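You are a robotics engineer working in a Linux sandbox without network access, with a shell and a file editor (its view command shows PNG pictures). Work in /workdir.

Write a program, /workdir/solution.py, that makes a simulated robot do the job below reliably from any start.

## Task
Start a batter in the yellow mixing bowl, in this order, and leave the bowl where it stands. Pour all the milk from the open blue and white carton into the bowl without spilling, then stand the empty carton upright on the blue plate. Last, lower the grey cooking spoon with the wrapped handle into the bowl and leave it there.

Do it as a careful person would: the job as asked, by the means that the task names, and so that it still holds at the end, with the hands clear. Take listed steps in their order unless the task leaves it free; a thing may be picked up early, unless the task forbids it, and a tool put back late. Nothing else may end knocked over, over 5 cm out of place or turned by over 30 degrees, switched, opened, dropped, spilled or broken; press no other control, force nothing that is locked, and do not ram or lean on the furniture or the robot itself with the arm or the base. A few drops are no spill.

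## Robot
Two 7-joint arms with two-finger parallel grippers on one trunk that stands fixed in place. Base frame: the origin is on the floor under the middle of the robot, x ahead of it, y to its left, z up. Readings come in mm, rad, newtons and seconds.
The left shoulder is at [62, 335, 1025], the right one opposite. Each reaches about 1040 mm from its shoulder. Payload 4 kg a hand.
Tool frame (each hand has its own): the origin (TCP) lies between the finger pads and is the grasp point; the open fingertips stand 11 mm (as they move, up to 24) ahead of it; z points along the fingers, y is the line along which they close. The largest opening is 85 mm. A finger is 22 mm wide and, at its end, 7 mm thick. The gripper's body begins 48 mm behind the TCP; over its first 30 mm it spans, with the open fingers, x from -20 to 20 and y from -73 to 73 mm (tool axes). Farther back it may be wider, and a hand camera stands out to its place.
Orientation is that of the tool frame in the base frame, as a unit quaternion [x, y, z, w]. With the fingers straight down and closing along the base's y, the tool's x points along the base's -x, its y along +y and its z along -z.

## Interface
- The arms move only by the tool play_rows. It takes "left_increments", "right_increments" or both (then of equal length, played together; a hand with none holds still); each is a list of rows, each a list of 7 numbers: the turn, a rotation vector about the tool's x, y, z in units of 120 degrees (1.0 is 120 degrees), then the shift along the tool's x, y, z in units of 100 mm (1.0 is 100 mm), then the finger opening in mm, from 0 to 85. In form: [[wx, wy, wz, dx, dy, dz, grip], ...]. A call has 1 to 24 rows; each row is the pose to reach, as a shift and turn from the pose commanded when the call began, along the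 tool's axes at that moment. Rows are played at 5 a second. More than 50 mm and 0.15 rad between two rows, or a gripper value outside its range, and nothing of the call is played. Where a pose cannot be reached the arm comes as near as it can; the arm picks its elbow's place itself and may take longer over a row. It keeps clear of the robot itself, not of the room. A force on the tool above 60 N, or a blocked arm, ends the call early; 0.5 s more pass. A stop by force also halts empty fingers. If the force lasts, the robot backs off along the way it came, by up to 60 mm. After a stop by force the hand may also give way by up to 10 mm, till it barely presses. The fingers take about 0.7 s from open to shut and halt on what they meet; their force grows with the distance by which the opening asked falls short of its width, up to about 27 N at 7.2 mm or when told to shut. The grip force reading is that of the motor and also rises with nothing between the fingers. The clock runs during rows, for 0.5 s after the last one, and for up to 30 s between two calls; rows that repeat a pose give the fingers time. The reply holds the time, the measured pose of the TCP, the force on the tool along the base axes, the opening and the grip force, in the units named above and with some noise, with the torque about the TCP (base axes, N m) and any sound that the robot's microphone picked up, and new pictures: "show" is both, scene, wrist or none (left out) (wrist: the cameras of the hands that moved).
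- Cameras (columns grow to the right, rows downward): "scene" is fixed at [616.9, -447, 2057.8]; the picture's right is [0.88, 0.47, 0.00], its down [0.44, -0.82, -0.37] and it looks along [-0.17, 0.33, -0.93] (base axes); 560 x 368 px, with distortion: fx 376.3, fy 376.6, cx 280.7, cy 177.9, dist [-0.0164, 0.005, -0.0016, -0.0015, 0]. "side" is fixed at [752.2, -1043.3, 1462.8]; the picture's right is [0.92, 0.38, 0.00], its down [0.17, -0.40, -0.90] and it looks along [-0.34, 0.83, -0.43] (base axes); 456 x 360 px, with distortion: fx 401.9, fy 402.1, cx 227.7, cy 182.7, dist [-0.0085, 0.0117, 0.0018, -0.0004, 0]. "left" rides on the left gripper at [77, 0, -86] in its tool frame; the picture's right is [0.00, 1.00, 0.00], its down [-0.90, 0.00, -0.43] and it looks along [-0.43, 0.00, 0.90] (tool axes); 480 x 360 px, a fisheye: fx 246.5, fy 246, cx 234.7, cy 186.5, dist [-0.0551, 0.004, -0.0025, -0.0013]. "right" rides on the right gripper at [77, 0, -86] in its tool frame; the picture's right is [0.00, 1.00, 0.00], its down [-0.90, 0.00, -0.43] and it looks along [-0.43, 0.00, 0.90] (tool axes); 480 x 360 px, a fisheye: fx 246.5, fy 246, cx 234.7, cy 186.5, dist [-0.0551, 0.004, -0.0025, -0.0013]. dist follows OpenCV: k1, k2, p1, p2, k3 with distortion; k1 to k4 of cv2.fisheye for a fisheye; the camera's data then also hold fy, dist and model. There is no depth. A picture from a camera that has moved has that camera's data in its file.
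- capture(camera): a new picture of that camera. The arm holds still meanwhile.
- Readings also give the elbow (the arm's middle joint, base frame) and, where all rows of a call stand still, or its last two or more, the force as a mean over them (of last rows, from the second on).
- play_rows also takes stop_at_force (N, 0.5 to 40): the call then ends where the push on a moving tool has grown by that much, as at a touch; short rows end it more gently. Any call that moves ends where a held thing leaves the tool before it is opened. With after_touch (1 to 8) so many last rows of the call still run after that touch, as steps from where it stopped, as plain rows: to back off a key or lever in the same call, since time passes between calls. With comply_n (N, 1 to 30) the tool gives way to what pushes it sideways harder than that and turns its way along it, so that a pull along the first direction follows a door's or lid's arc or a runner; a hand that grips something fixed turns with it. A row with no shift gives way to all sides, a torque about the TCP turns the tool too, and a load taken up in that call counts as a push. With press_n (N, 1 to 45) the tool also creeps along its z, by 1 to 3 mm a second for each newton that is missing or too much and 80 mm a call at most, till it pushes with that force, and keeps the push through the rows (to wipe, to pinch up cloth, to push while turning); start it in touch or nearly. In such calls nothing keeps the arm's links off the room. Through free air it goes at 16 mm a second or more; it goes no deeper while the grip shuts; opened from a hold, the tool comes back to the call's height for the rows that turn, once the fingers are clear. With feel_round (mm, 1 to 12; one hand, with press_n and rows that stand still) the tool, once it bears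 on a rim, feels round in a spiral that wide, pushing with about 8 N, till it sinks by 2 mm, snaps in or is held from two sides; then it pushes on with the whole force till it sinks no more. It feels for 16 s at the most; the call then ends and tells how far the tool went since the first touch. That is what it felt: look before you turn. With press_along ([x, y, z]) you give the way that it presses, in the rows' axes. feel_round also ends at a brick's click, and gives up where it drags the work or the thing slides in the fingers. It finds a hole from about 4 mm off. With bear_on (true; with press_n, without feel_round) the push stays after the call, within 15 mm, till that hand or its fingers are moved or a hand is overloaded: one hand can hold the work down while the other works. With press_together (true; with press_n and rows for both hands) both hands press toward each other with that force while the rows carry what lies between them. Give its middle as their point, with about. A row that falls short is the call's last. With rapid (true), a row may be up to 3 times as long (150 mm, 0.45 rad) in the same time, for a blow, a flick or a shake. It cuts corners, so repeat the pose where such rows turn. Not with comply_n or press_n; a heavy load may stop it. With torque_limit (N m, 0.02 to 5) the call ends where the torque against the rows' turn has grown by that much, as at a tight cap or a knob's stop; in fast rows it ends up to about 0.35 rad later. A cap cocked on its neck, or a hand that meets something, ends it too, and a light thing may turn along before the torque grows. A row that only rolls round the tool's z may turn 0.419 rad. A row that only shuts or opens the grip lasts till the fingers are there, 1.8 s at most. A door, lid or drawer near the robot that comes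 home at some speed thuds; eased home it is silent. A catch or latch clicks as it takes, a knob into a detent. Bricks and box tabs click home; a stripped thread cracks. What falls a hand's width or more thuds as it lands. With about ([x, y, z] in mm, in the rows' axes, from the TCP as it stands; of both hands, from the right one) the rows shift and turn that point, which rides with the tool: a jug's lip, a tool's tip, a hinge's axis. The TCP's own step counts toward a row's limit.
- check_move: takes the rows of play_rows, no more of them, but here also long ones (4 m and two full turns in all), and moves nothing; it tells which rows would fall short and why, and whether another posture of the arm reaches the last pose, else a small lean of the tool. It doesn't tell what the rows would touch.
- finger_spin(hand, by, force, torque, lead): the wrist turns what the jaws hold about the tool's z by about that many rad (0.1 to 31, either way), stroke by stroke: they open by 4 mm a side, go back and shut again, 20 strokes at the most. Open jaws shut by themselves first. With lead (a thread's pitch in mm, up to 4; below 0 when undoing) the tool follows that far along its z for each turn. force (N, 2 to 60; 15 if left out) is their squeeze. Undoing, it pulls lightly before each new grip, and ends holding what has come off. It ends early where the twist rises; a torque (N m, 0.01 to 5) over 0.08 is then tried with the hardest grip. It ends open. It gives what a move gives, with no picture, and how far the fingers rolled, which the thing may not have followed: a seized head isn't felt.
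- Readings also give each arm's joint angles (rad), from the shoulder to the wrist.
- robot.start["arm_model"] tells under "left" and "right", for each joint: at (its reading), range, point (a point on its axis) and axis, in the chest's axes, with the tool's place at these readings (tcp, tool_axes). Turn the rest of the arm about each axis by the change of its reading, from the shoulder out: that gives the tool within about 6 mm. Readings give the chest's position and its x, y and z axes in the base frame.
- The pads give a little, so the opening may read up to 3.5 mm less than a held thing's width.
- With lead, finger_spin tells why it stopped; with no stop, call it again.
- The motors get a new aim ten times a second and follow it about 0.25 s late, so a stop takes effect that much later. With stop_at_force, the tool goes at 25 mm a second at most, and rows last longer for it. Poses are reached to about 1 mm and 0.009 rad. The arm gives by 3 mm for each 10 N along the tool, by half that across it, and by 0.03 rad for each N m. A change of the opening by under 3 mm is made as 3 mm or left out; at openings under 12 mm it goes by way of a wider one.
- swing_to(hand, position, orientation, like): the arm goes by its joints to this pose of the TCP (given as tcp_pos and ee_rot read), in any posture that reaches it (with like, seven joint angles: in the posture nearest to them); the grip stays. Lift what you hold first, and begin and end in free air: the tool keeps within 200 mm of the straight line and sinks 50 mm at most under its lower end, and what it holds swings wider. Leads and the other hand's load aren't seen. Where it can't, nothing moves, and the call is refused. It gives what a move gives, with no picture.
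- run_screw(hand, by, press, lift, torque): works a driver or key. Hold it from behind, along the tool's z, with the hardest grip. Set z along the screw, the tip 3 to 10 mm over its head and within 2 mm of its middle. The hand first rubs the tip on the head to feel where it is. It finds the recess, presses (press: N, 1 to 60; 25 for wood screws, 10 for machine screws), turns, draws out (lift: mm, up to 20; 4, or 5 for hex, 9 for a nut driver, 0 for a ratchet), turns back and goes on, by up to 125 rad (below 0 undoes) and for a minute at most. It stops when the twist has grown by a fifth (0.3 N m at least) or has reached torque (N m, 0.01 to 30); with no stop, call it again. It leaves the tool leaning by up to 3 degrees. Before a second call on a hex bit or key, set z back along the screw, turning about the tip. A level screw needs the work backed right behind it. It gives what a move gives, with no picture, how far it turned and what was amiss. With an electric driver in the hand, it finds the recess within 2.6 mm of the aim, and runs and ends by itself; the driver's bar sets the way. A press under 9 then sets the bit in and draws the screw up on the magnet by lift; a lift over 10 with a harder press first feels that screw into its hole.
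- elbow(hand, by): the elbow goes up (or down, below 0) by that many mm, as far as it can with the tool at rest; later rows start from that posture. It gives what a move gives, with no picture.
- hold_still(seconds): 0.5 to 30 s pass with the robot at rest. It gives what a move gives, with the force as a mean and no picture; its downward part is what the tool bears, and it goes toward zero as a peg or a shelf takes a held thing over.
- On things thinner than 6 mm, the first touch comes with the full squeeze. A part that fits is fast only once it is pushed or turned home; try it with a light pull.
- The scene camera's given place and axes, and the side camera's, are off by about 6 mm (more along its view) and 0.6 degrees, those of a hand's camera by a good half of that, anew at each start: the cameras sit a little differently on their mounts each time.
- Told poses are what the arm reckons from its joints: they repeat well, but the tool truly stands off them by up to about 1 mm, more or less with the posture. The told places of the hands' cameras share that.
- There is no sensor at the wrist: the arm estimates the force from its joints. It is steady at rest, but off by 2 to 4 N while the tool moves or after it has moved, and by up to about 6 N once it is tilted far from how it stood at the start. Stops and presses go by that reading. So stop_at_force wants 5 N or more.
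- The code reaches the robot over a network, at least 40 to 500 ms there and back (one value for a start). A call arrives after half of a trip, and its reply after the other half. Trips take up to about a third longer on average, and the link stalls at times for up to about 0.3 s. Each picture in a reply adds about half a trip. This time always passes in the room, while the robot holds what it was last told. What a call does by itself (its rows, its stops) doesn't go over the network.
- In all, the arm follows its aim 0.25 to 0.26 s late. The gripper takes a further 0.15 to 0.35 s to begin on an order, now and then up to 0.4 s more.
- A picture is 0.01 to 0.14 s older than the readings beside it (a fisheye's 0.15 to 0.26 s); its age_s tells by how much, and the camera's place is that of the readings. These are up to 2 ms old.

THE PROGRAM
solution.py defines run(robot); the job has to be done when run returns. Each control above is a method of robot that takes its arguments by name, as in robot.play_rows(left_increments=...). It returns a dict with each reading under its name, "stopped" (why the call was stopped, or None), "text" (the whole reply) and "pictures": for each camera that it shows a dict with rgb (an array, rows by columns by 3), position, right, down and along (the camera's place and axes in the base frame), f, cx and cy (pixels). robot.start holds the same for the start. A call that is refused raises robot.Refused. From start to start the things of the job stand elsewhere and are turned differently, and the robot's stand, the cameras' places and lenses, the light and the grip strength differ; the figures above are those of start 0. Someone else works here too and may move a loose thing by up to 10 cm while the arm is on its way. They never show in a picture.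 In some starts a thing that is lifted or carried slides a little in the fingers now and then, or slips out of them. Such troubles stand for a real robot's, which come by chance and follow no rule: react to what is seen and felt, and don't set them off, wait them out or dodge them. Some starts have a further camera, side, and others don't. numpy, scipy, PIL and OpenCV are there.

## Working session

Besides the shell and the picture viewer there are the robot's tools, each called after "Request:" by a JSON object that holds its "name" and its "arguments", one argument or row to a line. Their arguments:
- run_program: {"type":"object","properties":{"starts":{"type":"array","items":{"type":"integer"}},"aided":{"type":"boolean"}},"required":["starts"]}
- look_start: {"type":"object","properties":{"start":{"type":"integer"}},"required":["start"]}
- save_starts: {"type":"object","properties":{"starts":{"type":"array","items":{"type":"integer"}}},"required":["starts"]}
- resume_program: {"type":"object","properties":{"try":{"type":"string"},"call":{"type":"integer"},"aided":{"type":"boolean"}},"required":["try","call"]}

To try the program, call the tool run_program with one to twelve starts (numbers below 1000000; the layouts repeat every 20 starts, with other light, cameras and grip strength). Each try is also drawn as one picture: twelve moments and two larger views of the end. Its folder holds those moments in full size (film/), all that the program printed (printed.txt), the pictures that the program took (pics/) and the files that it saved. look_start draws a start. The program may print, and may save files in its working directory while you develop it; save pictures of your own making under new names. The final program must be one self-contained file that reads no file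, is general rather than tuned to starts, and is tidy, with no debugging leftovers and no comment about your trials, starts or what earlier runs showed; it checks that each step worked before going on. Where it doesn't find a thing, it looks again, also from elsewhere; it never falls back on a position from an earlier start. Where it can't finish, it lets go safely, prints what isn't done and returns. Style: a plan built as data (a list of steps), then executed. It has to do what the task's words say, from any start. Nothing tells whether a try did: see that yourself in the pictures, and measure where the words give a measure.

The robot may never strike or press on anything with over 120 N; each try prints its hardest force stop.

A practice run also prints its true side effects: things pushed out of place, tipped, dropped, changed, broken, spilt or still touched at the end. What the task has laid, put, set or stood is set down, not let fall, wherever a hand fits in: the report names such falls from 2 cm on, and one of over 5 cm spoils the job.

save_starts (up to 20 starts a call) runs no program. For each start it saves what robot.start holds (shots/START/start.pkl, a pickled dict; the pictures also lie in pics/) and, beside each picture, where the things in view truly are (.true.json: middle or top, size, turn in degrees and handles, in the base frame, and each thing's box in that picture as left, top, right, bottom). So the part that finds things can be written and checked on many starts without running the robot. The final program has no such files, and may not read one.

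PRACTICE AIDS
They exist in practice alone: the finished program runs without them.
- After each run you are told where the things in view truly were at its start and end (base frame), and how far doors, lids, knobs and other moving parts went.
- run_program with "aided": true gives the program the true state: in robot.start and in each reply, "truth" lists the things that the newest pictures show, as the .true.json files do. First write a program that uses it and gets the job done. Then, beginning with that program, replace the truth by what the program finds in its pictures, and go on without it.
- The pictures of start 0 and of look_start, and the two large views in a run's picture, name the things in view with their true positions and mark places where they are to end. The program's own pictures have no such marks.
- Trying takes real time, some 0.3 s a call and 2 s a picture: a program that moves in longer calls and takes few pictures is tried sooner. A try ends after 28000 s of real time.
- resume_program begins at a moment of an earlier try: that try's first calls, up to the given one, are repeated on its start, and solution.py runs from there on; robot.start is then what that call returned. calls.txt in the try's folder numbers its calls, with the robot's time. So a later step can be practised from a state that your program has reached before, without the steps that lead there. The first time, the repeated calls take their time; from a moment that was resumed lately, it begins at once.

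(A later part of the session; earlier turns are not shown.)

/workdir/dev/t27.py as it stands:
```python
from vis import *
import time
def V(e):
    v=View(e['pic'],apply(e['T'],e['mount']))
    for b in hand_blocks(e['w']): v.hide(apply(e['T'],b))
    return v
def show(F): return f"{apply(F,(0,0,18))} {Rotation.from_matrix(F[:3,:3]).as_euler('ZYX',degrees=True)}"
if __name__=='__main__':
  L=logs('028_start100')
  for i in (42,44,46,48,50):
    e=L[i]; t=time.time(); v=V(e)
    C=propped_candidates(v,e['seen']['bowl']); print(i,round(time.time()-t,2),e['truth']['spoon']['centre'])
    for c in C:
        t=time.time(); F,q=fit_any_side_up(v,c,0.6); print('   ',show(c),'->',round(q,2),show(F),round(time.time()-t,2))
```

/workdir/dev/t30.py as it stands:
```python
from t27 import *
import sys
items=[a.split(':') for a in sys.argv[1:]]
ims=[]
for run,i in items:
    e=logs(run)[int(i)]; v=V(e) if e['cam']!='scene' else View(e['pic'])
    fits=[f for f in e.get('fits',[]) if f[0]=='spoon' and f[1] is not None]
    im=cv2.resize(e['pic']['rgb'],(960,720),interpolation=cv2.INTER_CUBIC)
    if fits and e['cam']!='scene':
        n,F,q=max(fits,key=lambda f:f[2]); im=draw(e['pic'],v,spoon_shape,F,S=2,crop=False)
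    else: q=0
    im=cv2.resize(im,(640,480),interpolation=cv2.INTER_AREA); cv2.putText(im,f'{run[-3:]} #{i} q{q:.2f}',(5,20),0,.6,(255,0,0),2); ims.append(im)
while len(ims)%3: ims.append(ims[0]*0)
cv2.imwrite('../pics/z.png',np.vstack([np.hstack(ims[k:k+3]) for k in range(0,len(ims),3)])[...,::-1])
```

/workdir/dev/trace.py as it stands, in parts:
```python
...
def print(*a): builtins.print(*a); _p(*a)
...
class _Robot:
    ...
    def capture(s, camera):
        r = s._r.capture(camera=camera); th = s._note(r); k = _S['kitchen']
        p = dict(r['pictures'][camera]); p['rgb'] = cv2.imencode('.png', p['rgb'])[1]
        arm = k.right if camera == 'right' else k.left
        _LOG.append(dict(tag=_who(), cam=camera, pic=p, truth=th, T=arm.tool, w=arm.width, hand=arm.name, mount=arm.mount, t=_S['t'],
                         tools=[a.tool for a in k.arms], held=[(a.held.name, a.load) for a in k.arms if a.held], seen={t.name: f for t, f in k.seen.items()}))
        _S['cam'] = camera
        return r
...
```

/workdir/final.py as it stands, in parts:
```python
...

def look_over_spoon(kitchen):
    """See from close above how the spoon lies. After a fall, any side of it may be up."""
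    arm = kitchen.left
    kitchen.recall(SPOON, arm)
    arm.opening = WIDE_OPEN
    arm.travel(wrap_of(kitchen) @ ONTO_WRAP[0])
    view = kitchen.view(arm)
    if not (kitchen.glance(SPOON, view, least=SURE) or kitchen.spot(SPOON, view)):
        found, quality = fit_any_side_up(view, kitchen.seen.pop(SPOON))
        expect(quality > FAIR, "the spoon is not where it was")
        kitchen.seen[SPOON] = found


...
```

```bash
cd /workdir; for s in 108 112; do echo "== $s"; tail -n 26 runs/030_start$s/trace.txt | grep -v "bowl q" | sed 's/take_spoon\///; s/look_over_spoon/los/; s/ el \[.*\] \[.*\] / /; s/left fit spoon//; s/^ *//' | cut -c1-170; done; sed -n '/TEST DROP/,$p' runs/030_start112/trace.txt | head -8 | cut -c1-250; cd dev; python t30.py 030_start108:56 030_start108:54 030_start112:56
```

```text
== 108
222.3 lift play_ l [ 613  295 1048] w36.0 F[-1.5, -1.4, -1.1]  
#50 lift/check_grip  q0.94 [ 590.8  192.7 1096.7] yaw -102 lean 28.3 pitch -28 ERR [-0.2 -1.3 -0.3] true yaw -102.0 tilt 31
226.5 lay_spoon/bring play_ l [ 540  250 1104] w36.0 F[0.5, -0.4, -2.2]  
#52 lay_spoon/bring/check_grip  q0.97 [ 539.7  140.  1068. ] yaw -90 lean 14.9 pitch 15 ERR [-0.3 -2.  -1. ] true yaw -90.0 tilt 16
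228.7 lay_spoon/bring play_ l [ 538  215 1059] w36.0 F[2.1, 1.0, -0.7]  
#54 lay_spoon/bring/check_grip  q0.97 [538.5 119.2 994.9] yaw -90 lean 30.1 pitch 30 ERR [-0.5 -0.8 -1.1] true yaw -89.0 tilt 30
232.0 lay_spoon play_ l [ 537  213 1008] w36.0 F[1.0, 0.3, -1.8]  
233.9 lay_spoon play_ l [ 537  200 1000] w36.0 F[0.5, 3.5, -1.0]  
TRUTH moved bowl [538.0, 39.0, 906.0] 90.0 -> [538.0, 35.0, 906.0] 90.0 0
236.1 lay_spoon play_ l [537 204 987] w36.0 F[0.8, 2.9, 0.0]  
239.8 lay_spoon/wait hold_ l [536 203 987] w36.0 F[0.8, 2.8, 0.0]  
241.1 lay_spoon/let_go/set_fingers play_ l [536 203 986] w42.4 F[1.0, 0.9, -0.5]  
TRUTH moved spoon [537.0, 102.0, 938.0] -90.0 -> [539.0, 105.0, 936.0] -88.0 22
242.4 lay_spoon/let_go/set_fingers play_ l [536 203 987] w65.2 F[0.8, 0.9, -0.6]  
TRUTH moved spoon [539.0, 105.0, 936.0] -88.0 -> [539.0, 103.0, 944.0] -88.0 15
244.7 lay_spoon/let_go play_ l [ 538  184 1069] w65.2 F[-0.5, 0.9, -2.9]  
TRUTH moved spoon [539.0, 103.0, 944.0] -88.0 -> [538.0, 107.0, 934.0] -88.0 24
247.2 lay_spoon/withdraw play_ l [ 537  184 1189] w65.2 F[2.0, 1.0, -1.8]  
TRUTH moved spoon [538.0, 107.0, 934.0] -88.0 -> [538.0, 101.0, 952.0] -88.0 7
250.6 lay_spoon/travel play_ l [ 391  236 1167] w85.2 F[0.8, -1.6, -3.2]  
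TRUTH moved spoon [538.0, 101.0, 952.0] -88.0 -> [538.0, 104.0, 940.0] -88.0 19
#56 lay_spoon  q0.61 [537.7  91.9 953.1] yaw -90 lean 7.3 pitch 7 ERR [ -0.3 -12.1  13.1] true yaw -88.0 tilt 19
The milk and the spoon are in the bowl, and the carton stands on the plate.
== 112
#47 lift/check_grip  q0.79 [602.8 213.6 949.4] yaw -96 lean 26.8 pitch -27 ERR [-1.2 -1.4 -1.6] true yaw -95.0 tilt 29
226.0 lift play_ l [613 320 904] w36.0 F[0.3, 1.1, -2.7]  
#48 lift/check_grip  q0.79 [603.  214.  949.3] yaw -96 lean 26.3 pitch -26 ERR [-1.  -1.  -2.7] true yaw -95.0 tilt 29
228.2 lift play_ l [614 320 952] w36.0 F[1.0, -0.5, -3.2]  
#49 lift/check_grip  q0.85 [604.3 214.4 997.3] yaw -96 lean 26.6 pitch -27 ERR [-0.7 -0.6 -1.7] true yaw -95.0 tilt 29
230.6 lift play_ l [ 613  319 1046] w36.0 F[-0.2, 0.7, -2.4]  
#50 lift/check_grip  q0.97 [ 602.4  213.5 1092.6] yaw -96 lean 27.4 pitch -27 ERR [-0.6 -1.5 -1.4] true yaw -95.0 tilt 29
234.8 lay_spoon/bring play_ l [ 588  251 1106] w36.0 F[1.2, -0.3, -2.0]  
#52 lay_spoon/bring/check_grip  q0.97 [ 589.9  141.2 1069.3] yaw -90 lean 15.1 pitch 15 ERR [-0.1  0.2 -0.7] true yaw -89.0 tilt 15
237.4 lay_spoon/bring play_ l [ 588  217 1059] w36.0 F[1.8, -0.1, -0.8]  
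#54 lay_spoon/bring/check_grip  q0.97 [588.9 119.8 995.7] yaw -90 lean 29.7 pitch 30 ERR [-0.1 -0.2 -1.3] true yaw -89.0 tilt 29
240.9 lay_spoon play_ l [ 586  214 1008] w36.0 F[1.2, 0.6, -0.6]  
242.9 lay_spoon play_ l [587 201 999] w36.0 F[2.0, 4.1, -0.2]  
245.1 lay_spoon play_ l [587 204 989] w36.0 F[2.0, 0.1, 2.4]  
248.9 lay_spoon/wait hold_ l [587 204 989] w36.0 F[3.1, 0.3, 2.7]  
TRUTH moved spoon [588.0, 100.0, 940.0] -89.0 -> [587.0, 101.0, 935.0] -90.0 27
250.7 lay_spoon/let_go/set_fingers play_ l [587 204 989] w42.0 F[3.0, -0.6, -1.7]  
252.0 lay_spoon/let_go/set_fingers play_ l [587 204 989] w65.2 F[3.0, -0.6, -1.6]  
254.5 lay_spoon/let_go play_ l [ 586  185 1068] w65.2 F[3.0, -0.4, -0.2]  
256.6 lay_spoon/withdraw play_ l [ 586  185 1164] w65.2 F[2.8, 0.1, -1.1]  
260.1 lay_spoon/travel play_ l [ 441  236 1169] w85.3 F[0.5, -0.7, -0.6]  
#56 lay_spoon  q0.78 [595.6  97.5 926.7] yaw -91 lean 22.9 pitch 23 ERR [ 8.6 -3.5 -8.3] true yaw -90.0 tilt 27
The milk and the spoon are in the bowl, and the carton stands on the plate.
TEST DROP at row 10 of 14
 161.4  play_ l [ 590  224 1073] w70.5 F[1.4, -0.4, -1.1]  el [ 300  269 1365] [ 0.3  0.6 -0.2  0.9  0.3  1.7  1.2] ['heard: thud']
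 163.5 set_fingers play_ l [ 590  224 1073] w0.0 F[2.2, -0.3, -0.7]  el [ 299  269 1365] [ 0.3  0.6 -0.2  0.9  0.3  1.7  1.2] 
Trying to lower the spoon into the bowl: the spoon slipped out of the fingers.
 164.9 clear_hand/let_go/set_fingers play_ l [ 590  224 1073] w6.1 F[2.2, -0.3, -0.7]  el [ 299  269 1365] [ 0.3  0.6 -0.2  0.9  0.3  1.7  1.2] 
 166.7 clear_hand/let_go/set_fingers play_ l [ 590  224 1073] w65.5 F[2.2, -0.3, -0.7]  el [ 299  269 1365] [ 0.3  0.6 -0.2  0.9  0.3  1.7  1.2] 
 169.0 clear_hand/let_go play_ l [ 589  201 1155] w65.5 F[3.1, 0.7, -1.8]  el [ 317  244 1346] [ 0.3  0.7 -0.1  0.5  0.4  2.   1.3] 
 170.2 clear_hand/withdraw play_ l [ 590  201 1167] w65.5 F[2.8, 0.8, -2.0]  el [ 317  221 1340] [0.4 0.7 0.2 0.4 0.2 2.  1.4] 
```

View /workdir/pics/z.png

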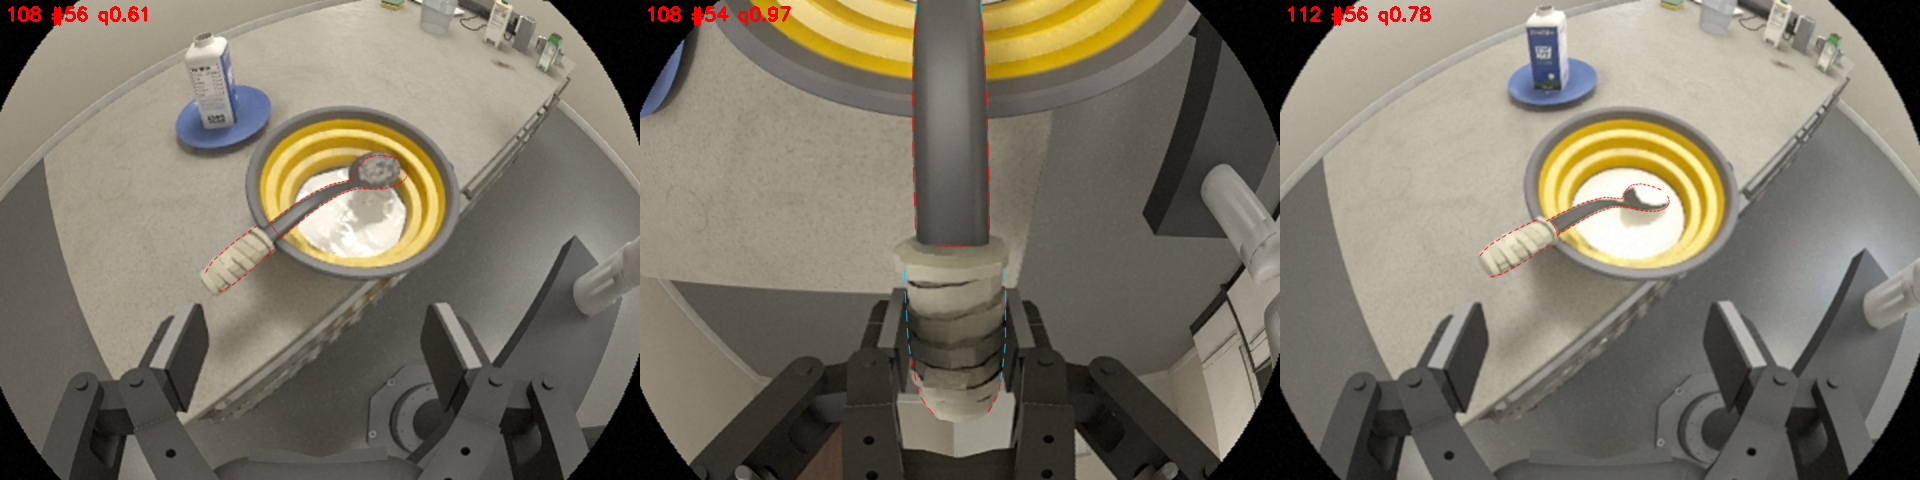

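```bash
cd /workdir; for d in runs/0[1-3]*_start*; do f=$d/trace.txt; [ -f $f ] || continue; echo "$(basename $d) $(tac $f | sed '/lay_spoon\/wait/q' | tac | head -22| grep "TRUTH moved spoon" | sed 's/.*-> \[[^,]*, [^,]*, //; s/\] [-0-9.]* /:/' | tr '\n' ' ') | $(grep 'lay_spoon/wait' $f | tail -1 | sed 's/.*hold_ //; s/ el.*//') | $(grep 'lay_spoon play' $f | tail -1 | sed 's/.*play_ //; s/ el.*//') | $(grep 'lay_spoon left fit' $f | tail -1| sed 's/.*true yaw//')"; done | grep -v "|  | " | cut -c1-200
```

```text
016_start11  | l [ 391  179 1171] w85.1 F[0.5, -1.5, -1.5]  | l [537 153 990] w36.0 F[-0.3, 0.1, 5.8]  |  -91.0 tilt 28
016_start13  | l [ 390  138 1168] w85.1 F[-0.8, 1.5, -0.7]  | l [538  99 990] w35.5 F[-1.7, 0.6, 5.8]  |  -91.0 tilt 27
016_start14  | l [ 392  139 1169] w85.2 F[-2.2, 0.9, -1.3]  | l [538 109 988] w36.0 F[-0.2, 1.1, 6.7]  |  -89.0 tilt 20
016_start15  | l [ 393  136 1171] w85.2 F[0.4, -0.2, 0.2]  | l [537 103 990] w36.0 F[-0.9, 0.7, 8.2]  |  -91.0 tilt 28
016_start16  | l [ 340  141 1173] w85.3 F[0.7, -4.2, -1.6]  | l [485 104 987] w35.7 F[-1.0, 2.6, 2.5]  |  -89.0 tilt 20
016_start17  | l [ 394  238 1167] w85.2 F[-1.4, 1.1, 2.1]  | l [538 205 990] w35.5 F[-2.3, -1.2, 5.9]  |  -91.0 tilt 28
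016_start18  | l [ 394  185 1168] w85.2 F[-0.8, 0.8, -0.1]  | l [537 154 990] w36.0 F[-0.6, 0.0, 7.9]  |  -91.0 tilt 27
016_start19  | l [ 392  189 1168] w85.3 F[1.1, 0.3, 0.8]  | l [536 155 987] w35.6 F[2.6, 1.4, 2.7]  |  -88.0 tilt 20
016_start2  | l [ 390  133 1172] w85.2 F[1.3, -2.4, -2.0]  | l [538 103 990] w35.6 F[-1.4, 0.7, 7.2]  |  -91.0 tilt 27
016_start3  | l [ 394  184 1168] w85.0 F[1.9, 0.0, -3.3]  | l [538 154 990] w35.7 F[-2.0, 3.8, 7.8]  |  -91.0 tilt 27
016_start8  | l [ 393  238 1166] w85.3 F[0.8, -0.7, -1.5]  | l [538 204 989] w35.7 F[-1.6, 1.0, 5.7]  |  -91.0 tilt 27
017_start19  | l [ 392  190 1167] w85.3 F[0.7, 0.6, 0.4]  | l [536 155 987] w35.9 F[1.7, 1.1, 2.1]  |  -89.0 tilt 21
017_start20  | l [ 343  186 1168] w85.3 F[-0.4, 0.9, 1.3]  | l [489 154 988] w35.4 F[-0.5, 1.8, 6.3]  |  -89.0 tilt 21
017_start21  | l [ 395  138 1169] w85.1 F[-0.3, -1.3, 0.0]  | l [538 105 988] w35.2 F[0.7, -0.9, -0.8]  |  -90.0 tilt 20
017_start22  | l [ 392  138 1171] w85.2 F[2.5, 0.8, 1.9]  | l [538 103 990] w36.0 F[-0.1, -0.2, 6.1]  |  -91.0 tilt 28
017_start24  | l [ 439  142 1170] w84.9 F[-0.4, -0.4, -0.2]  | l [582 104 990] w34.4 F[-1.1, 2.8, 1.9]  |  -89.0 tilt 21
017_start25  | l [ 396  185 1163] w85.2 F[-1.0, 0.3, -0.4]  | l [538 157 989] w35.6 F[-0.3, 0.4, 8.7]  |  -89.0 tilt 20
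017_start26  | l [ 343  188 1171] w85.2 F[0.8, -0.1, -1.3]  | l [486 154 990] w36.0 F[0.2, 2.0, 5.8]  |  -90.0 tilt 28
017_start27  | l [ 395  230 1164] w85.1 F[3.1, 0.1, -0.5]  | l [537 203 990] w35.9 F[-0.1, 1.0, 6.5]  |  -91.0 tilt 28
017_start33  | l [ 396  140 1165] w85.1 F[1.6, 1.5, 1.6]  | l [538 105 990] w35.7 F[2.6, 2.4, 8.1]  |  -89.0 tilt 20
017_start36  | l [ 347  138 1168] w85.1 F[-1.6, -1.6, 0.5]  | l [490 104 991] w35.6 F[-1.7, 1.0, 6.8]  |  -91.0 tilt 28
017_start8  | l [ 393  237 1166] w85.3 F[0.8, -0.2, -0.7]  | l [538 204 990] w35.7 F[0.2, 0.4, 5.0]  |  -89.0 tilt 21
020_start23 938.0:46  | r [ 600 -400 1220] w85.0 F[-0.5, 1.0, -0.3]  | l [ 546  154 1001] w26.9 F[-1.0, 5.3, 11.7]  |  -90.0 tilt 20
021_start13  | l [538 104 990] w35.5 F[-0.8, 1.2, 5.6]  | l [538 104 989] w35.5 F[-1.1, 1.9, 5.4]  |  -90.0 tilt 23
021_start23 935.0:28  | l [540 154 990] w35.5 F[0.5, 0.9, 3.4]  | l [540 154 991] w35.5 F[-0.2, 1.1, 3.7]  |  -91.0 tilt 28
021_start24  | l [586 104 987] w36.0 F[-1.4, 3.6, 3.3]  | l [586 104 987] w36.0 F[-1.4, 3.5, 3.5]  |  -90.0 tilt 23
021_start28  | l [536 206 987] w34.5 F[-2.7, 2.5, 3.6]  | l [536 205 987] w34.5 F[-2.9, 2.3, 3.7]  |  -89.0 tilt 21
021_start29 935.0:27  | l [537 105 989] w35.9 F[0.0, -0.1, 6.5]  | l [537 104 989] w35.9 F[0.1, -0.1, 7.0]  |  -91.0 tilt 27
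021_start30 937.0:20  | l [540 154 988] w35.6 F[0.1, 0.4, 8.9]  | l [540 154 988] w35.6 F[0.9, -0.3, 8.1]  |  -90.0 tilt 20
021_start31 935.0:28  | l [537 152 990] w35.5 F[1.1, 0.5, 5.7]  | l [537 152 990] w35.5 F[2.3, -0.4, 5.1]  |  -91.0 tilt 28
021_start32 937.0:21  | l [586 207 986] w34.8 F[0.2, 2.3, 3.0]  | l [586 207 986] w34.8 F[0.0, 2.3, 3.3]  |  -88.0 tilt 21
021_start34  | l [538 106 986] w36.1 F[-0.3, 3.1, 1.6]  | l [539 106 986] w36.1 F[-0.3, 3.3, 2.7]  |  -88.0 tilt 21
021_start35 935.0:28  | l [537 101 990] w36.0 F[2.5, -0.1, 6.6]  | l [537 100 990] w36.0 F[2.4, -1.0, 7.2]  |  -90.0 tilt 28
021_start37  | l [535 205 989] w36.0 F[-0.5, -0.2, -0.8]  | l [535 206 988] w36.0 F[0.0, 0.4, 0.0]  |  -89.0 tilt 20
022_start16 937.0:21  | l [486 103 989] w35.3 F[-0.3, 1.9, 1.7]  | l [486 102 990] w35.3 F[-0.1, 2.0, 1.7]  |  -89.0 tilt 20
023_start0  | l [488 156 988] w35.7 F[0.4, 3.0, 1.3]  | l [488 154 990] w35.7 F[-0.4, -0.7, 4.9]  |  -89.0 tilt 21
023_start1  | l [537 106 987] w36.1 F[-0.5, 3.8, 2.1]  | l [537 106 987] w36.1 F[-0.2, 3.5, 2.0]  |  -89.0 tilt 21
023_start10  | l [538 155 987] w35.5 F[0.0, 3.4, 2.5]  | l [538 155 987] w35.5 F[-0.3, 3.3, 3.5]  |  -88.0 tilt 21
023_start13 935.0:28  | l [537 102 989] w35.1 F[-0.5, 1.1, 4.1]  | l [537 102 989] w35.1 F[-0.3, 1.3, 4.0]  |  -90.0 tilt 28
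023_start2 935.0:28  | l [539 104 990] w35.6 F[-0.3, 0.0, 6.5]  | l [539 104 990] w35.6 F[-0.9, 0.0, 6.4]  |  -90.0 tilt 28
023_start7 935.0:28  | l [538 207 990] w36.0 F[-0.3, 1.3, 5.2]  | l [538 206 990] w36.0 F[-0.4, 1.3, 5.5]  |  -92.0 tilt 28
023_start8 935.0:28  | l [539 204 989] w36.0 F[-1.5, 1.0, 5.6]  | l [539 204 989] w36.0 F[-2.1, 1.0, 5.8]  |  -91.0 tilt 28
023_start9 935.0:28  | l [536 102 990] w35.5 F[-0.1, 1.8, 9.1]  | l [536 102 990] w35.5 F[0.1, 1.6, 9.2]  |  -90.0 tilt 28
028_start102  | l [537 106 986] w36.0 F[-0.7, 3.4, 0.8]  | l [537 105 989] w36.0 F[-0.5, -0.4, 6.7]  |  -89.0 tilt 20
028_start103 937.0:20  | l [538 156 987] w35.6 F[-1.1, -0.1, 8.0]  | l [538 156 987] w35.6 F[-1.7, 0.1, 8.1]  |  -89.0 tilt 20
028_start106  | l [486 154 986] w34.4 F[-0.9, 4.8, 1.8]  | l [486 154 986] w34.4 F[-1.0, 4.9, 2.3]  |  -88.0 tilt 21
028_start107 935.0:28  | l [537 204 990] w36.1 F[-0.6, 0.9, 5.8]  | l [537 204 990] w36.1 F[-1.0, 1.0, 5.9]  |  -91.0 tilt 28
028_start125 935.0:28  | l [540 154 989] w36.0 F[1.9, -0.1, 7.1]  | l [539 154 989] w36.0 F[1.5, 0.3, 7.8]  |  -90.0 tilt 28
028_start131 935.0:28  | l [538 156 990] w36.0 F[-1.2, 2.1, 6.7]  | l [538 156 990] w36.0 F[-1.0, 2.5, 6.8]  |  -92.0 tilt 28
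028_start139  | l [536 156 988] w36.0 F[-0.8, 5.0, 1.9]  | l [536 156 988] w36.0 F[-1.2, 4.7, 2.5]  |  -89.0 tilt 21
028_start141  | l [537 104 987] w36.0 F[0.3, 1.9, 2.9]  | l [538 103 990] w36.0 F[1.4, 0.7, 6.0]  |  -89.0 tilt 21
028_start148 937.0:20  | l [537 206 988] w35.5 F[0.2, 0.4, 7.5]  | l [537 206 988] w35.5 F[0.0, 0.5, 7.7]  |  -89.0 tilt 20
028_start153  | l [536 105 987] w35.1 F[2.7, 0.7, 2.0]  | l [536 104 989] w35.1 F[2.6, -2.8, 5.3]  |  -88.0 tilt 21
028_start154 935.0:28  | l [537 105 990] w35.5 F[-2.5, 0.3, 4.6]  | l [537 104 990] w35.5 F[-2.8, -0.1, 4.7]  |  -90.0 tilt 28
029_start100  | r [ 600 -400 1220] w85.2 F[-0.1, -3.6, -1.7]  | l [488 156 988] w35.6 F[1.0, 3.4, 7.5]  |  -89.0 tilt 21
030_start101 936.0:22  | l [ 542   94 1005] w26.7 F[0.5, 1.2, -1.6]  | l [ 542   94 1005] w26.7 F[0.5, 1.1, -1.5]  |  -91.0 tilt 20
030_start104  | l [587 104 988] w34.4 F[0.1, 2.7, 1.5]  | l [587 104 988] w34.4 F[0.0, 2.7, 1.4]  |  -91.0 tilt 22
030_start108 936.0:22 944.0:15 934.0:24 952.0:7 940.0:19  | l [536 203 987] w36.0 F[0.8, 2.8, 0.0]  | l [537 204 987] w36.0 F[0.8, 2.9, 0.0]  |  -88.0 tilt 19
030_start109 935.0:28  | l [540 106 990] w36.3 F[-0.7, -0.3, 6.3]  | l [540 106 990] w36.3 F[-1.1, -0.5, 6.4]  |  -91.0 tilt 28
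030_start112 935.0:27  | l [587 204 989] w36.0 F[3.1, 0.3, 2.7]  | l [587 204 989] w36.0 F[2.0, 0.1, 2.4]  |  -90.0 tilt 27
030_start113 950.0:160  | l [537 103 994] w36.0 F[-0.7, -0.5, 4.3]  | l [538 102 994] w36.0 F[0.0, -1.2, 4.2]  |  -91.0 tilt 160
030_start114  | l [538 104 989] w35.9 F[-0.6, 2.0, 5.5]  | l [538 104 989] w35.9 F[-0.7, 2.1, 6.0]  |  -90.0 tilt 23
030_start115  | l [457  85 987] w36.5 F[-1.2, 1.6, 2.6]  | l [457  85 987] w36.5 F[-1.1, 1.5, 2.5]  |  -60.0 tilt 24
030_start116 937.0:20  | l [ 486   93 1005] w28.3 F[0.7, 0.1, 6.9]  | l [ 486   93 1005] w28.3 F[0.5, 0.1, 6.6]  |  -85.0 tilt 20
```

```bash
cd /workdir; tail -n 12 runs/030_start108/calls.txt; cp solution.py /tmp/sol_keep.py; cat > solution.py <<'E'
def run(robot):
    for k in range(40):
        r = robot.capture(camera="left")
        t = [t for t in r["truth"] if "spoon" in t["name"]]
        h = robot.hold_still(seconds=0.5 if k < 20 else 2)
        print(h["time"], t[0]["centre"], t[0]["yaw"], t[0]["tilt"])
E
```

```text
145 229.3 s capture
146 232.0 s play_rows
147 233.9 s play_rows
148 236.1 s play_rows
149 239.8 s hold_still
150 241.1 s play_rows
151 242.4 s play_rows
152 244.7 s play_rows
153 247.2 s play_rows
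154 247.4 s check_move
155 250.6 s play_rows
156 250.8 s capture
```

Request:
{"name": "resume_program", "arguments": {
  "try": "030_start108",
  "call": 156,
  "aided": true
}}

```text
start 108: the program ran to its end; ended at 344 s after 80 calls; force stops 0; side effects: none; picture: runs/031_start108/film.png
truly, at the start (base frame, mm): blue milk carton middle [753.0, -359.0, 948.0], turned -98.0 degrees; yellow mixing bowl middle [538.0, 39.0, 906.0], turned 90.0 degrees; side plate middle [874.0, 54.0, 860.0], turned -149.0 degrees; grey cooking spoon middle [588.0, 308.0, 868.0], turned -112.0 degrees
truly, at the end (base frame, mm): blue milk carton middle [877.0, 55.0, 955.0], turned -40.0 degrees; yellow mixing bowl middle [538.0, 34.0, 906.0], turned 90.0 degrees; side plate middle [874.0, 54.0, 860.0], turned -149.0 degrees; grey cooking spoon middle [534.0, 102.0, 947.0], turned -90.0 degrees; carton cap middle [500.0, -170.0, 857.0], turned 90.0 degrees
truly, parts that move: middle shallow island drawer slides from 0 (shut) to 430 (open) mm: 0 at the start, 0 to 0 on the way, 0 at the end; left shallow island drawer slides from 0 (shut) to 430 (open) mm: 0 at the start, 0 to 0 on the way, 0 at the end
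252.5 [538.0, 100.0, 956.0] -88.0 4
254.1 [537.0, 106.0, 937.0] -89.0 21
255.7 [537.0, 101.0, 954.0] -89.0 5
257.2 [537.0, 103.0, 945.0] -89.0 14
258.7 [538.0, 106.0, 936.0] -89.0 22
260.3 [537.0, 101.0, 951.0] -89.0 8
261.9 [537.0, 100.0, 955.0] -89.0 4
263.5 [537.0, 103.0, 943.0] -89.0 15
265.0 [537.0, 105.0, 938.0] -89.0 21
266.6 [537.0, 100.0, 953.0] -89.0 6
268.1 [537.0, 101.0, 950.0] -89.0 9
269.7 [537.0, 106.0, 934.0] -89.0 24
271.3 [537.0, 101.0, 947.0] -89.0 11
272.8 [536.0, 101.0, 951.0] -89.0 8
274.4 [537.0, 106.0, 934.0] -89.0 24
276.0 [537.0, 100.0, 951.0] -89.0 8
277.6 [536.0, 106.0, 935.0] -89.0 23
279.1 [536.0, 101.0, 952.0] -89.0 6
280.7 [536.0, 101.0, 950.0] -89.0 9
282.3 [536.0, 106.0, 935.0] -89.0 24
285.4 [536.0, 100.0, 952.0] -89.0 7
288.5 [536.0, 105.0, 938.0] -89.0 20
291.7 [535.0, 100.0, 954.0] -89.0 5
294.8 [535.0, 103.0, 941.0] -89.0 17
297.8 [536.0, 101.0, 950.0] -89.0 9
300.9 [535.0, 100.0, 956.0] -89.0 4
304.0 [536.0, 101.0, 950.0] -89.0 9
307.1 [536.0, 101.0, 953.0] -89.0 6
310.2 [535.0, 100.0, 955.0] -89.0 4
313.3 [536.0, 103.0, 943.0] -89.0 16
316.3 [535.0, 104.0, 940.0] -89.0 18
319.4 [535.0, 101.0, 947.0] -89.0 11
322.4 [535.0, 101.0, 947.0] -89.0 11
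325.5 [535.0, 101.0, 947.0] -89.0 12
328.6 [533.0, 100.0, 957.0] -91.0 2
331.6 [535.0, 101.0, 953.0] -89.0 7
334.7 [534.0, 101.0, 949.0] -90.0 9
337.7 [534.0, 107.0, 936.0] -90.0 23
340.8 [535.0, 105.0, 938.0] -90.0 20
343.9 [535.0, 106.0, 936.0] -90.0 23
```

```bash
cd /workdir; cat > dev/bob.py <<'E'
import numpy as np
def watch(robot, n, tag):
    out = []
    for k in range(n):
        r = robot.capture(camera="scene")
        t = [t for t in r["truth"] if "spoon" in t["name"]][0]
        h = robot.hold_still(seconds=0.5)
        out.append(f"{t['centre'][2]:.0f}:{t['tilt']}")
    print(tag, h["time"], t["centre"], h["left_ft_force"], " ".join(out))
def grip(robot, w):
    robot.play_rows(left_increments=[[0, 0, 0, 0, 0, 0, w]])
E
cp dev/bob.py solution.py; cat >> solution.py <<'E'
def run(robot):
    watch(robot, 4, "held")
    robot.hold_still(seconds=10)
    watch(robot, 2, "held")
    grip(robot, 42); watch(robot, 6, "42"); grip(robot, 65); watch(robot, 10, "65")
    grip(robot, 0); watch(robot, 6, "regrip")
    grip(robot, 42); watch(robot, 6, "42"); grip(robot, 65); watch(robot, 10, "65")
E
```

```text
(no output)
```

Request:
{"name": "resume_program", "arguments": {
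  "try": "030_start108",
  "call": 149,
  "aided": true
}}

```text
start 108: the program ran to its end; ended at 327 s after 94 calls; force stops 0; side effects: none; picture: runs/032_start108/film.png
truly, at the start (base frame, mm): blue milk carton middle [753.0, -359.0, 948.0], turned -98.0 degrees; yellow mixing bowl middle [538.0, 39.0, 906.0], turned 90.0 degrees; side plate middle [874.0, 54.0, 860.0], turned -149.0 degrees; grey cooking spoon middle [588.0, 308.0, 868.0], turned -112.0 degrees
truly, at the end (base frame, mm): blue milk carton middle [877.0, 55.0, 955.0], turned -40.0 degrees; yellow mixing bowl middle [538.0, 34.0, 906.0], turned 90.0 degrees; side plate middle [874.0, 54.0, 860.0], turned -149.0 degrees; grey cooking spoon middle [539.0, 101.0, 937.0], turned -89.0 degrees; left shallow island drawer middle [682.0, 110.0, 720.0], slid to 0.0 (shut 0.0, open 430.0); carton cap middle [500.0, -170.0, 857.0], turned 90.0 degrees
truly, parts that move: middle shallow island drawer slides from 0 (shut) to 430 (open) mm: 0 at the start, 0 to 0 on the way, 0 at the end; left shallow island drawer slides from 0 (shut) to 430 (open) mm: 0 at the start, 0 to 0 on the way, 0 at the end
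held 246.2 [537.0, 100.0, 937.0] [0.8, 2.3, 0.2] 937:23 937:23 937:23 937:23
held 260.1 [537.0, 100.0, 936.0] [0.6, 2.2, 0.1] 936:23 936:23
42 270.8 [539.0, 101.0, 937.0] [0.8, 1.0, -0.2] 937:21 937:21 937:21 937:21 937:21 937:21
65 287.8 [539.0, 101.0, 937.0] [0.8, 0.8, -0.3] 937:21 937:21 937:21 937:21 937:21 937:21 937:21 937:21 937:21 937:21
regrip 298.7 [539.0, 101.0, 937.0] [1.0, 0.6, 0.3] 937:21 937:21 937:21 937:21 937:21 937:21
42 309.6 [539.0, 101.0, 937.0] [1.2, 0.6, 0.3] 937:21 937:21 937:21 937:21 937:21 937:21
65 326.7 [539.0, 101.0, 937.0] [1.1, 0.5, 0.2] 937:21 937:21 937:21 937:21 937:21 937:21 937:21 937:21 937:21 937:21
```

```bash
cd /workdir; cp dev/bob.py solution.py; cat >> solution.py <<'E'
def run(robot):
    grip(robot, 42); grip(robot, 65); watch(robot, 8, "65")
    for wait in (3, 3, 10):
        grip(robot, 0); robot.hold_still(seconds=wait)
        grip(robot, 42); grip(robot, 65); watch(robot, 8, f"after regrip {wait}")
E
```

```text
(no output)
```

Request:
{"name": "resume_program", "arguments": {
  "try": "030_start108",
  "call": 149,
  "aided": true
}}

```text
start 108: the program ran to its end; ended at 324 s after 78 calls; force stops 0; side effects: none; picture: runs/033_start108/film.png
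truly, at the start (base frame, mm): blue milk carton middle [753.0, -359.0, 948.0], turned -98.0 degrees; yellow mixing bowl middle [538.0, 39.0, 906.0], turned 90.0 degrees; side plate middle [874.0, 54.0, 860.0], turned -149.0 degrees; grey cooking spoon middle [588.0, 308.0, 868.0], turned -112.0 degrees
truly, at the end (base frame, mm): blue milk carton middle [877.0, 55.0, 955.0], turned -40.0 degrees; yellow mixing bowl middle [538.0, 34.0, 906.0], turned 90.0 degrees; side plate middle [874.0, 54.0, 860.0], turned -149.0 degrees; grey cooking spoon middle [538.0, 103.0, 942.0], turned -89.0 degrees; carton cap middle [500.0, -170.0, 857.0], turned 90.0 degrees
65 255.0 [538.0, 101.0, 955.0] [0.9, 0.9, -0.6] 944:15 935:23 951:8 953:6 936:23 950:9 938:20 955:4
after regrip 3 275.4 [538.0, 102.0, 946.0] [0.9, 0.8, -0.7] 946:13 945:13 946:12 946:12 946:12 946:12 946:12 946:12
after regrip 3 296.1 [538.0, 104.0, 940.0] [0.8, 1.0, -0.6] 940:18 940:18 940:18 940:18 940:18 940:18 940:18 940:18
after regrip 10 324.2 [538.0, 103.0, 942.0] [1.0, 0.2, -0.5] 942:16 942:16 942:16 942:16 942:16 942:16 942:16 942:16
```

```bash
cd /workdir; cp dev/bob.py solution.py; cat >> solution.py <<'E'
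def run(robot):
    robot.hold_still(seconds=0.7)
    grip(robot, 42); grip(robot, 65); watch(robot, 8, "65")
E
```

```text
(no output)
```

Request:
{"name": "resume_program", "arguments": {
  "try": "030_start108",
  "call": 149,
  "aided": true
}}

```text
start 108: the program ran to its end; ended at 257 s after 19 calls; force stops 0; side effects: none; picture: runs/034_start108/film.png
truly, at the start (base frame, mm): blue milk carton middle [753.0, -359.0, 948.0], turned -98.0 degrees; yellow mixing bowl middle [538.0, 39.0, 906.0], turned 90.0 degrees; side plate middle [874.0, 54.0, 860.0], turned -149.0 degrees; grey cooking spoon middle [588.0, 308.0, 868.0], turned -112.0 degrees
truly, at the end (base frame, mm): blue milk carton middle [877.0, 55.0, 955.0], turned -40.0 degrees; yellow mixing bowl middle [538.0, 34.0, 906.0], turned 90.0 degrees; side plate middle [874.0, 54.0, 860.0], turned -149.0 degrees; grey cooking spoon middle [539.0, 101.0, 937.0], turned -88.0 degrees; carton cap middle [500.0, -170.0, 857.0], turned 90.0 degrees
65 256.6 [539.0, 101.0, 937.0] [0.9, 0.9, -0.4] 937:21 937:21 937:21 937:21 937:21 937:21 937:21 937:21
```

```bash
cd /workdir; cp dev/bob.py solution.py; cat >> solution.py <<'E'
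def run(robot):
    robot.hold_still(seconds=4)
    grip(robot, 42); grip(robot, 65); watch(robot, 8, "65")
E
```

```text
(no output)
```

Request:
{"name": "resume_program", "arguments": {
  "try": "030_start108",
  "call": 149,
  "aided": true
}}

```text
start 108: the program ran to its end; ended at 260 s after 19 calls; force stops 0; side effects: none; picture: runs/035_start108/film.png
truly, at the start (base frame, mm): blue milk carton middle [753.0, -359.0, 948.0], turned -98.0 degrees; yellow mixing bowl middle [538.0, 39.0, 906.0], turned 90.0 degrees; side plate middle [874.0, 54.0, 860.0], turned -149.0 degrees; grey cooking spoon middle [588.0, 308.0, 868.0], turned -112.0 degrees
truly, at the end (base frame, mm): blue milk carton middle [877.0, 55.0, 955.0], turned -40.0 degrees; yellow mixing bowl middle [538.0, 34.0, 906.0], turned 90.0 degrees; side plate middle [874.0, 54.0, 860.0], turned -149.0 degrees; grey cooking spoon middle [539.0, 101.0, 937.0], turned -88.0 degrees; carton cap middle [500.0, -170.0, 857.0], turned 90.0 degrees
65 259.7 [539.0, 101.0, 937.0] [0.8, 1.0, -0.5] 937:21 937:21 937:21 937:21 937:21 937:21 937:21 937:21
```

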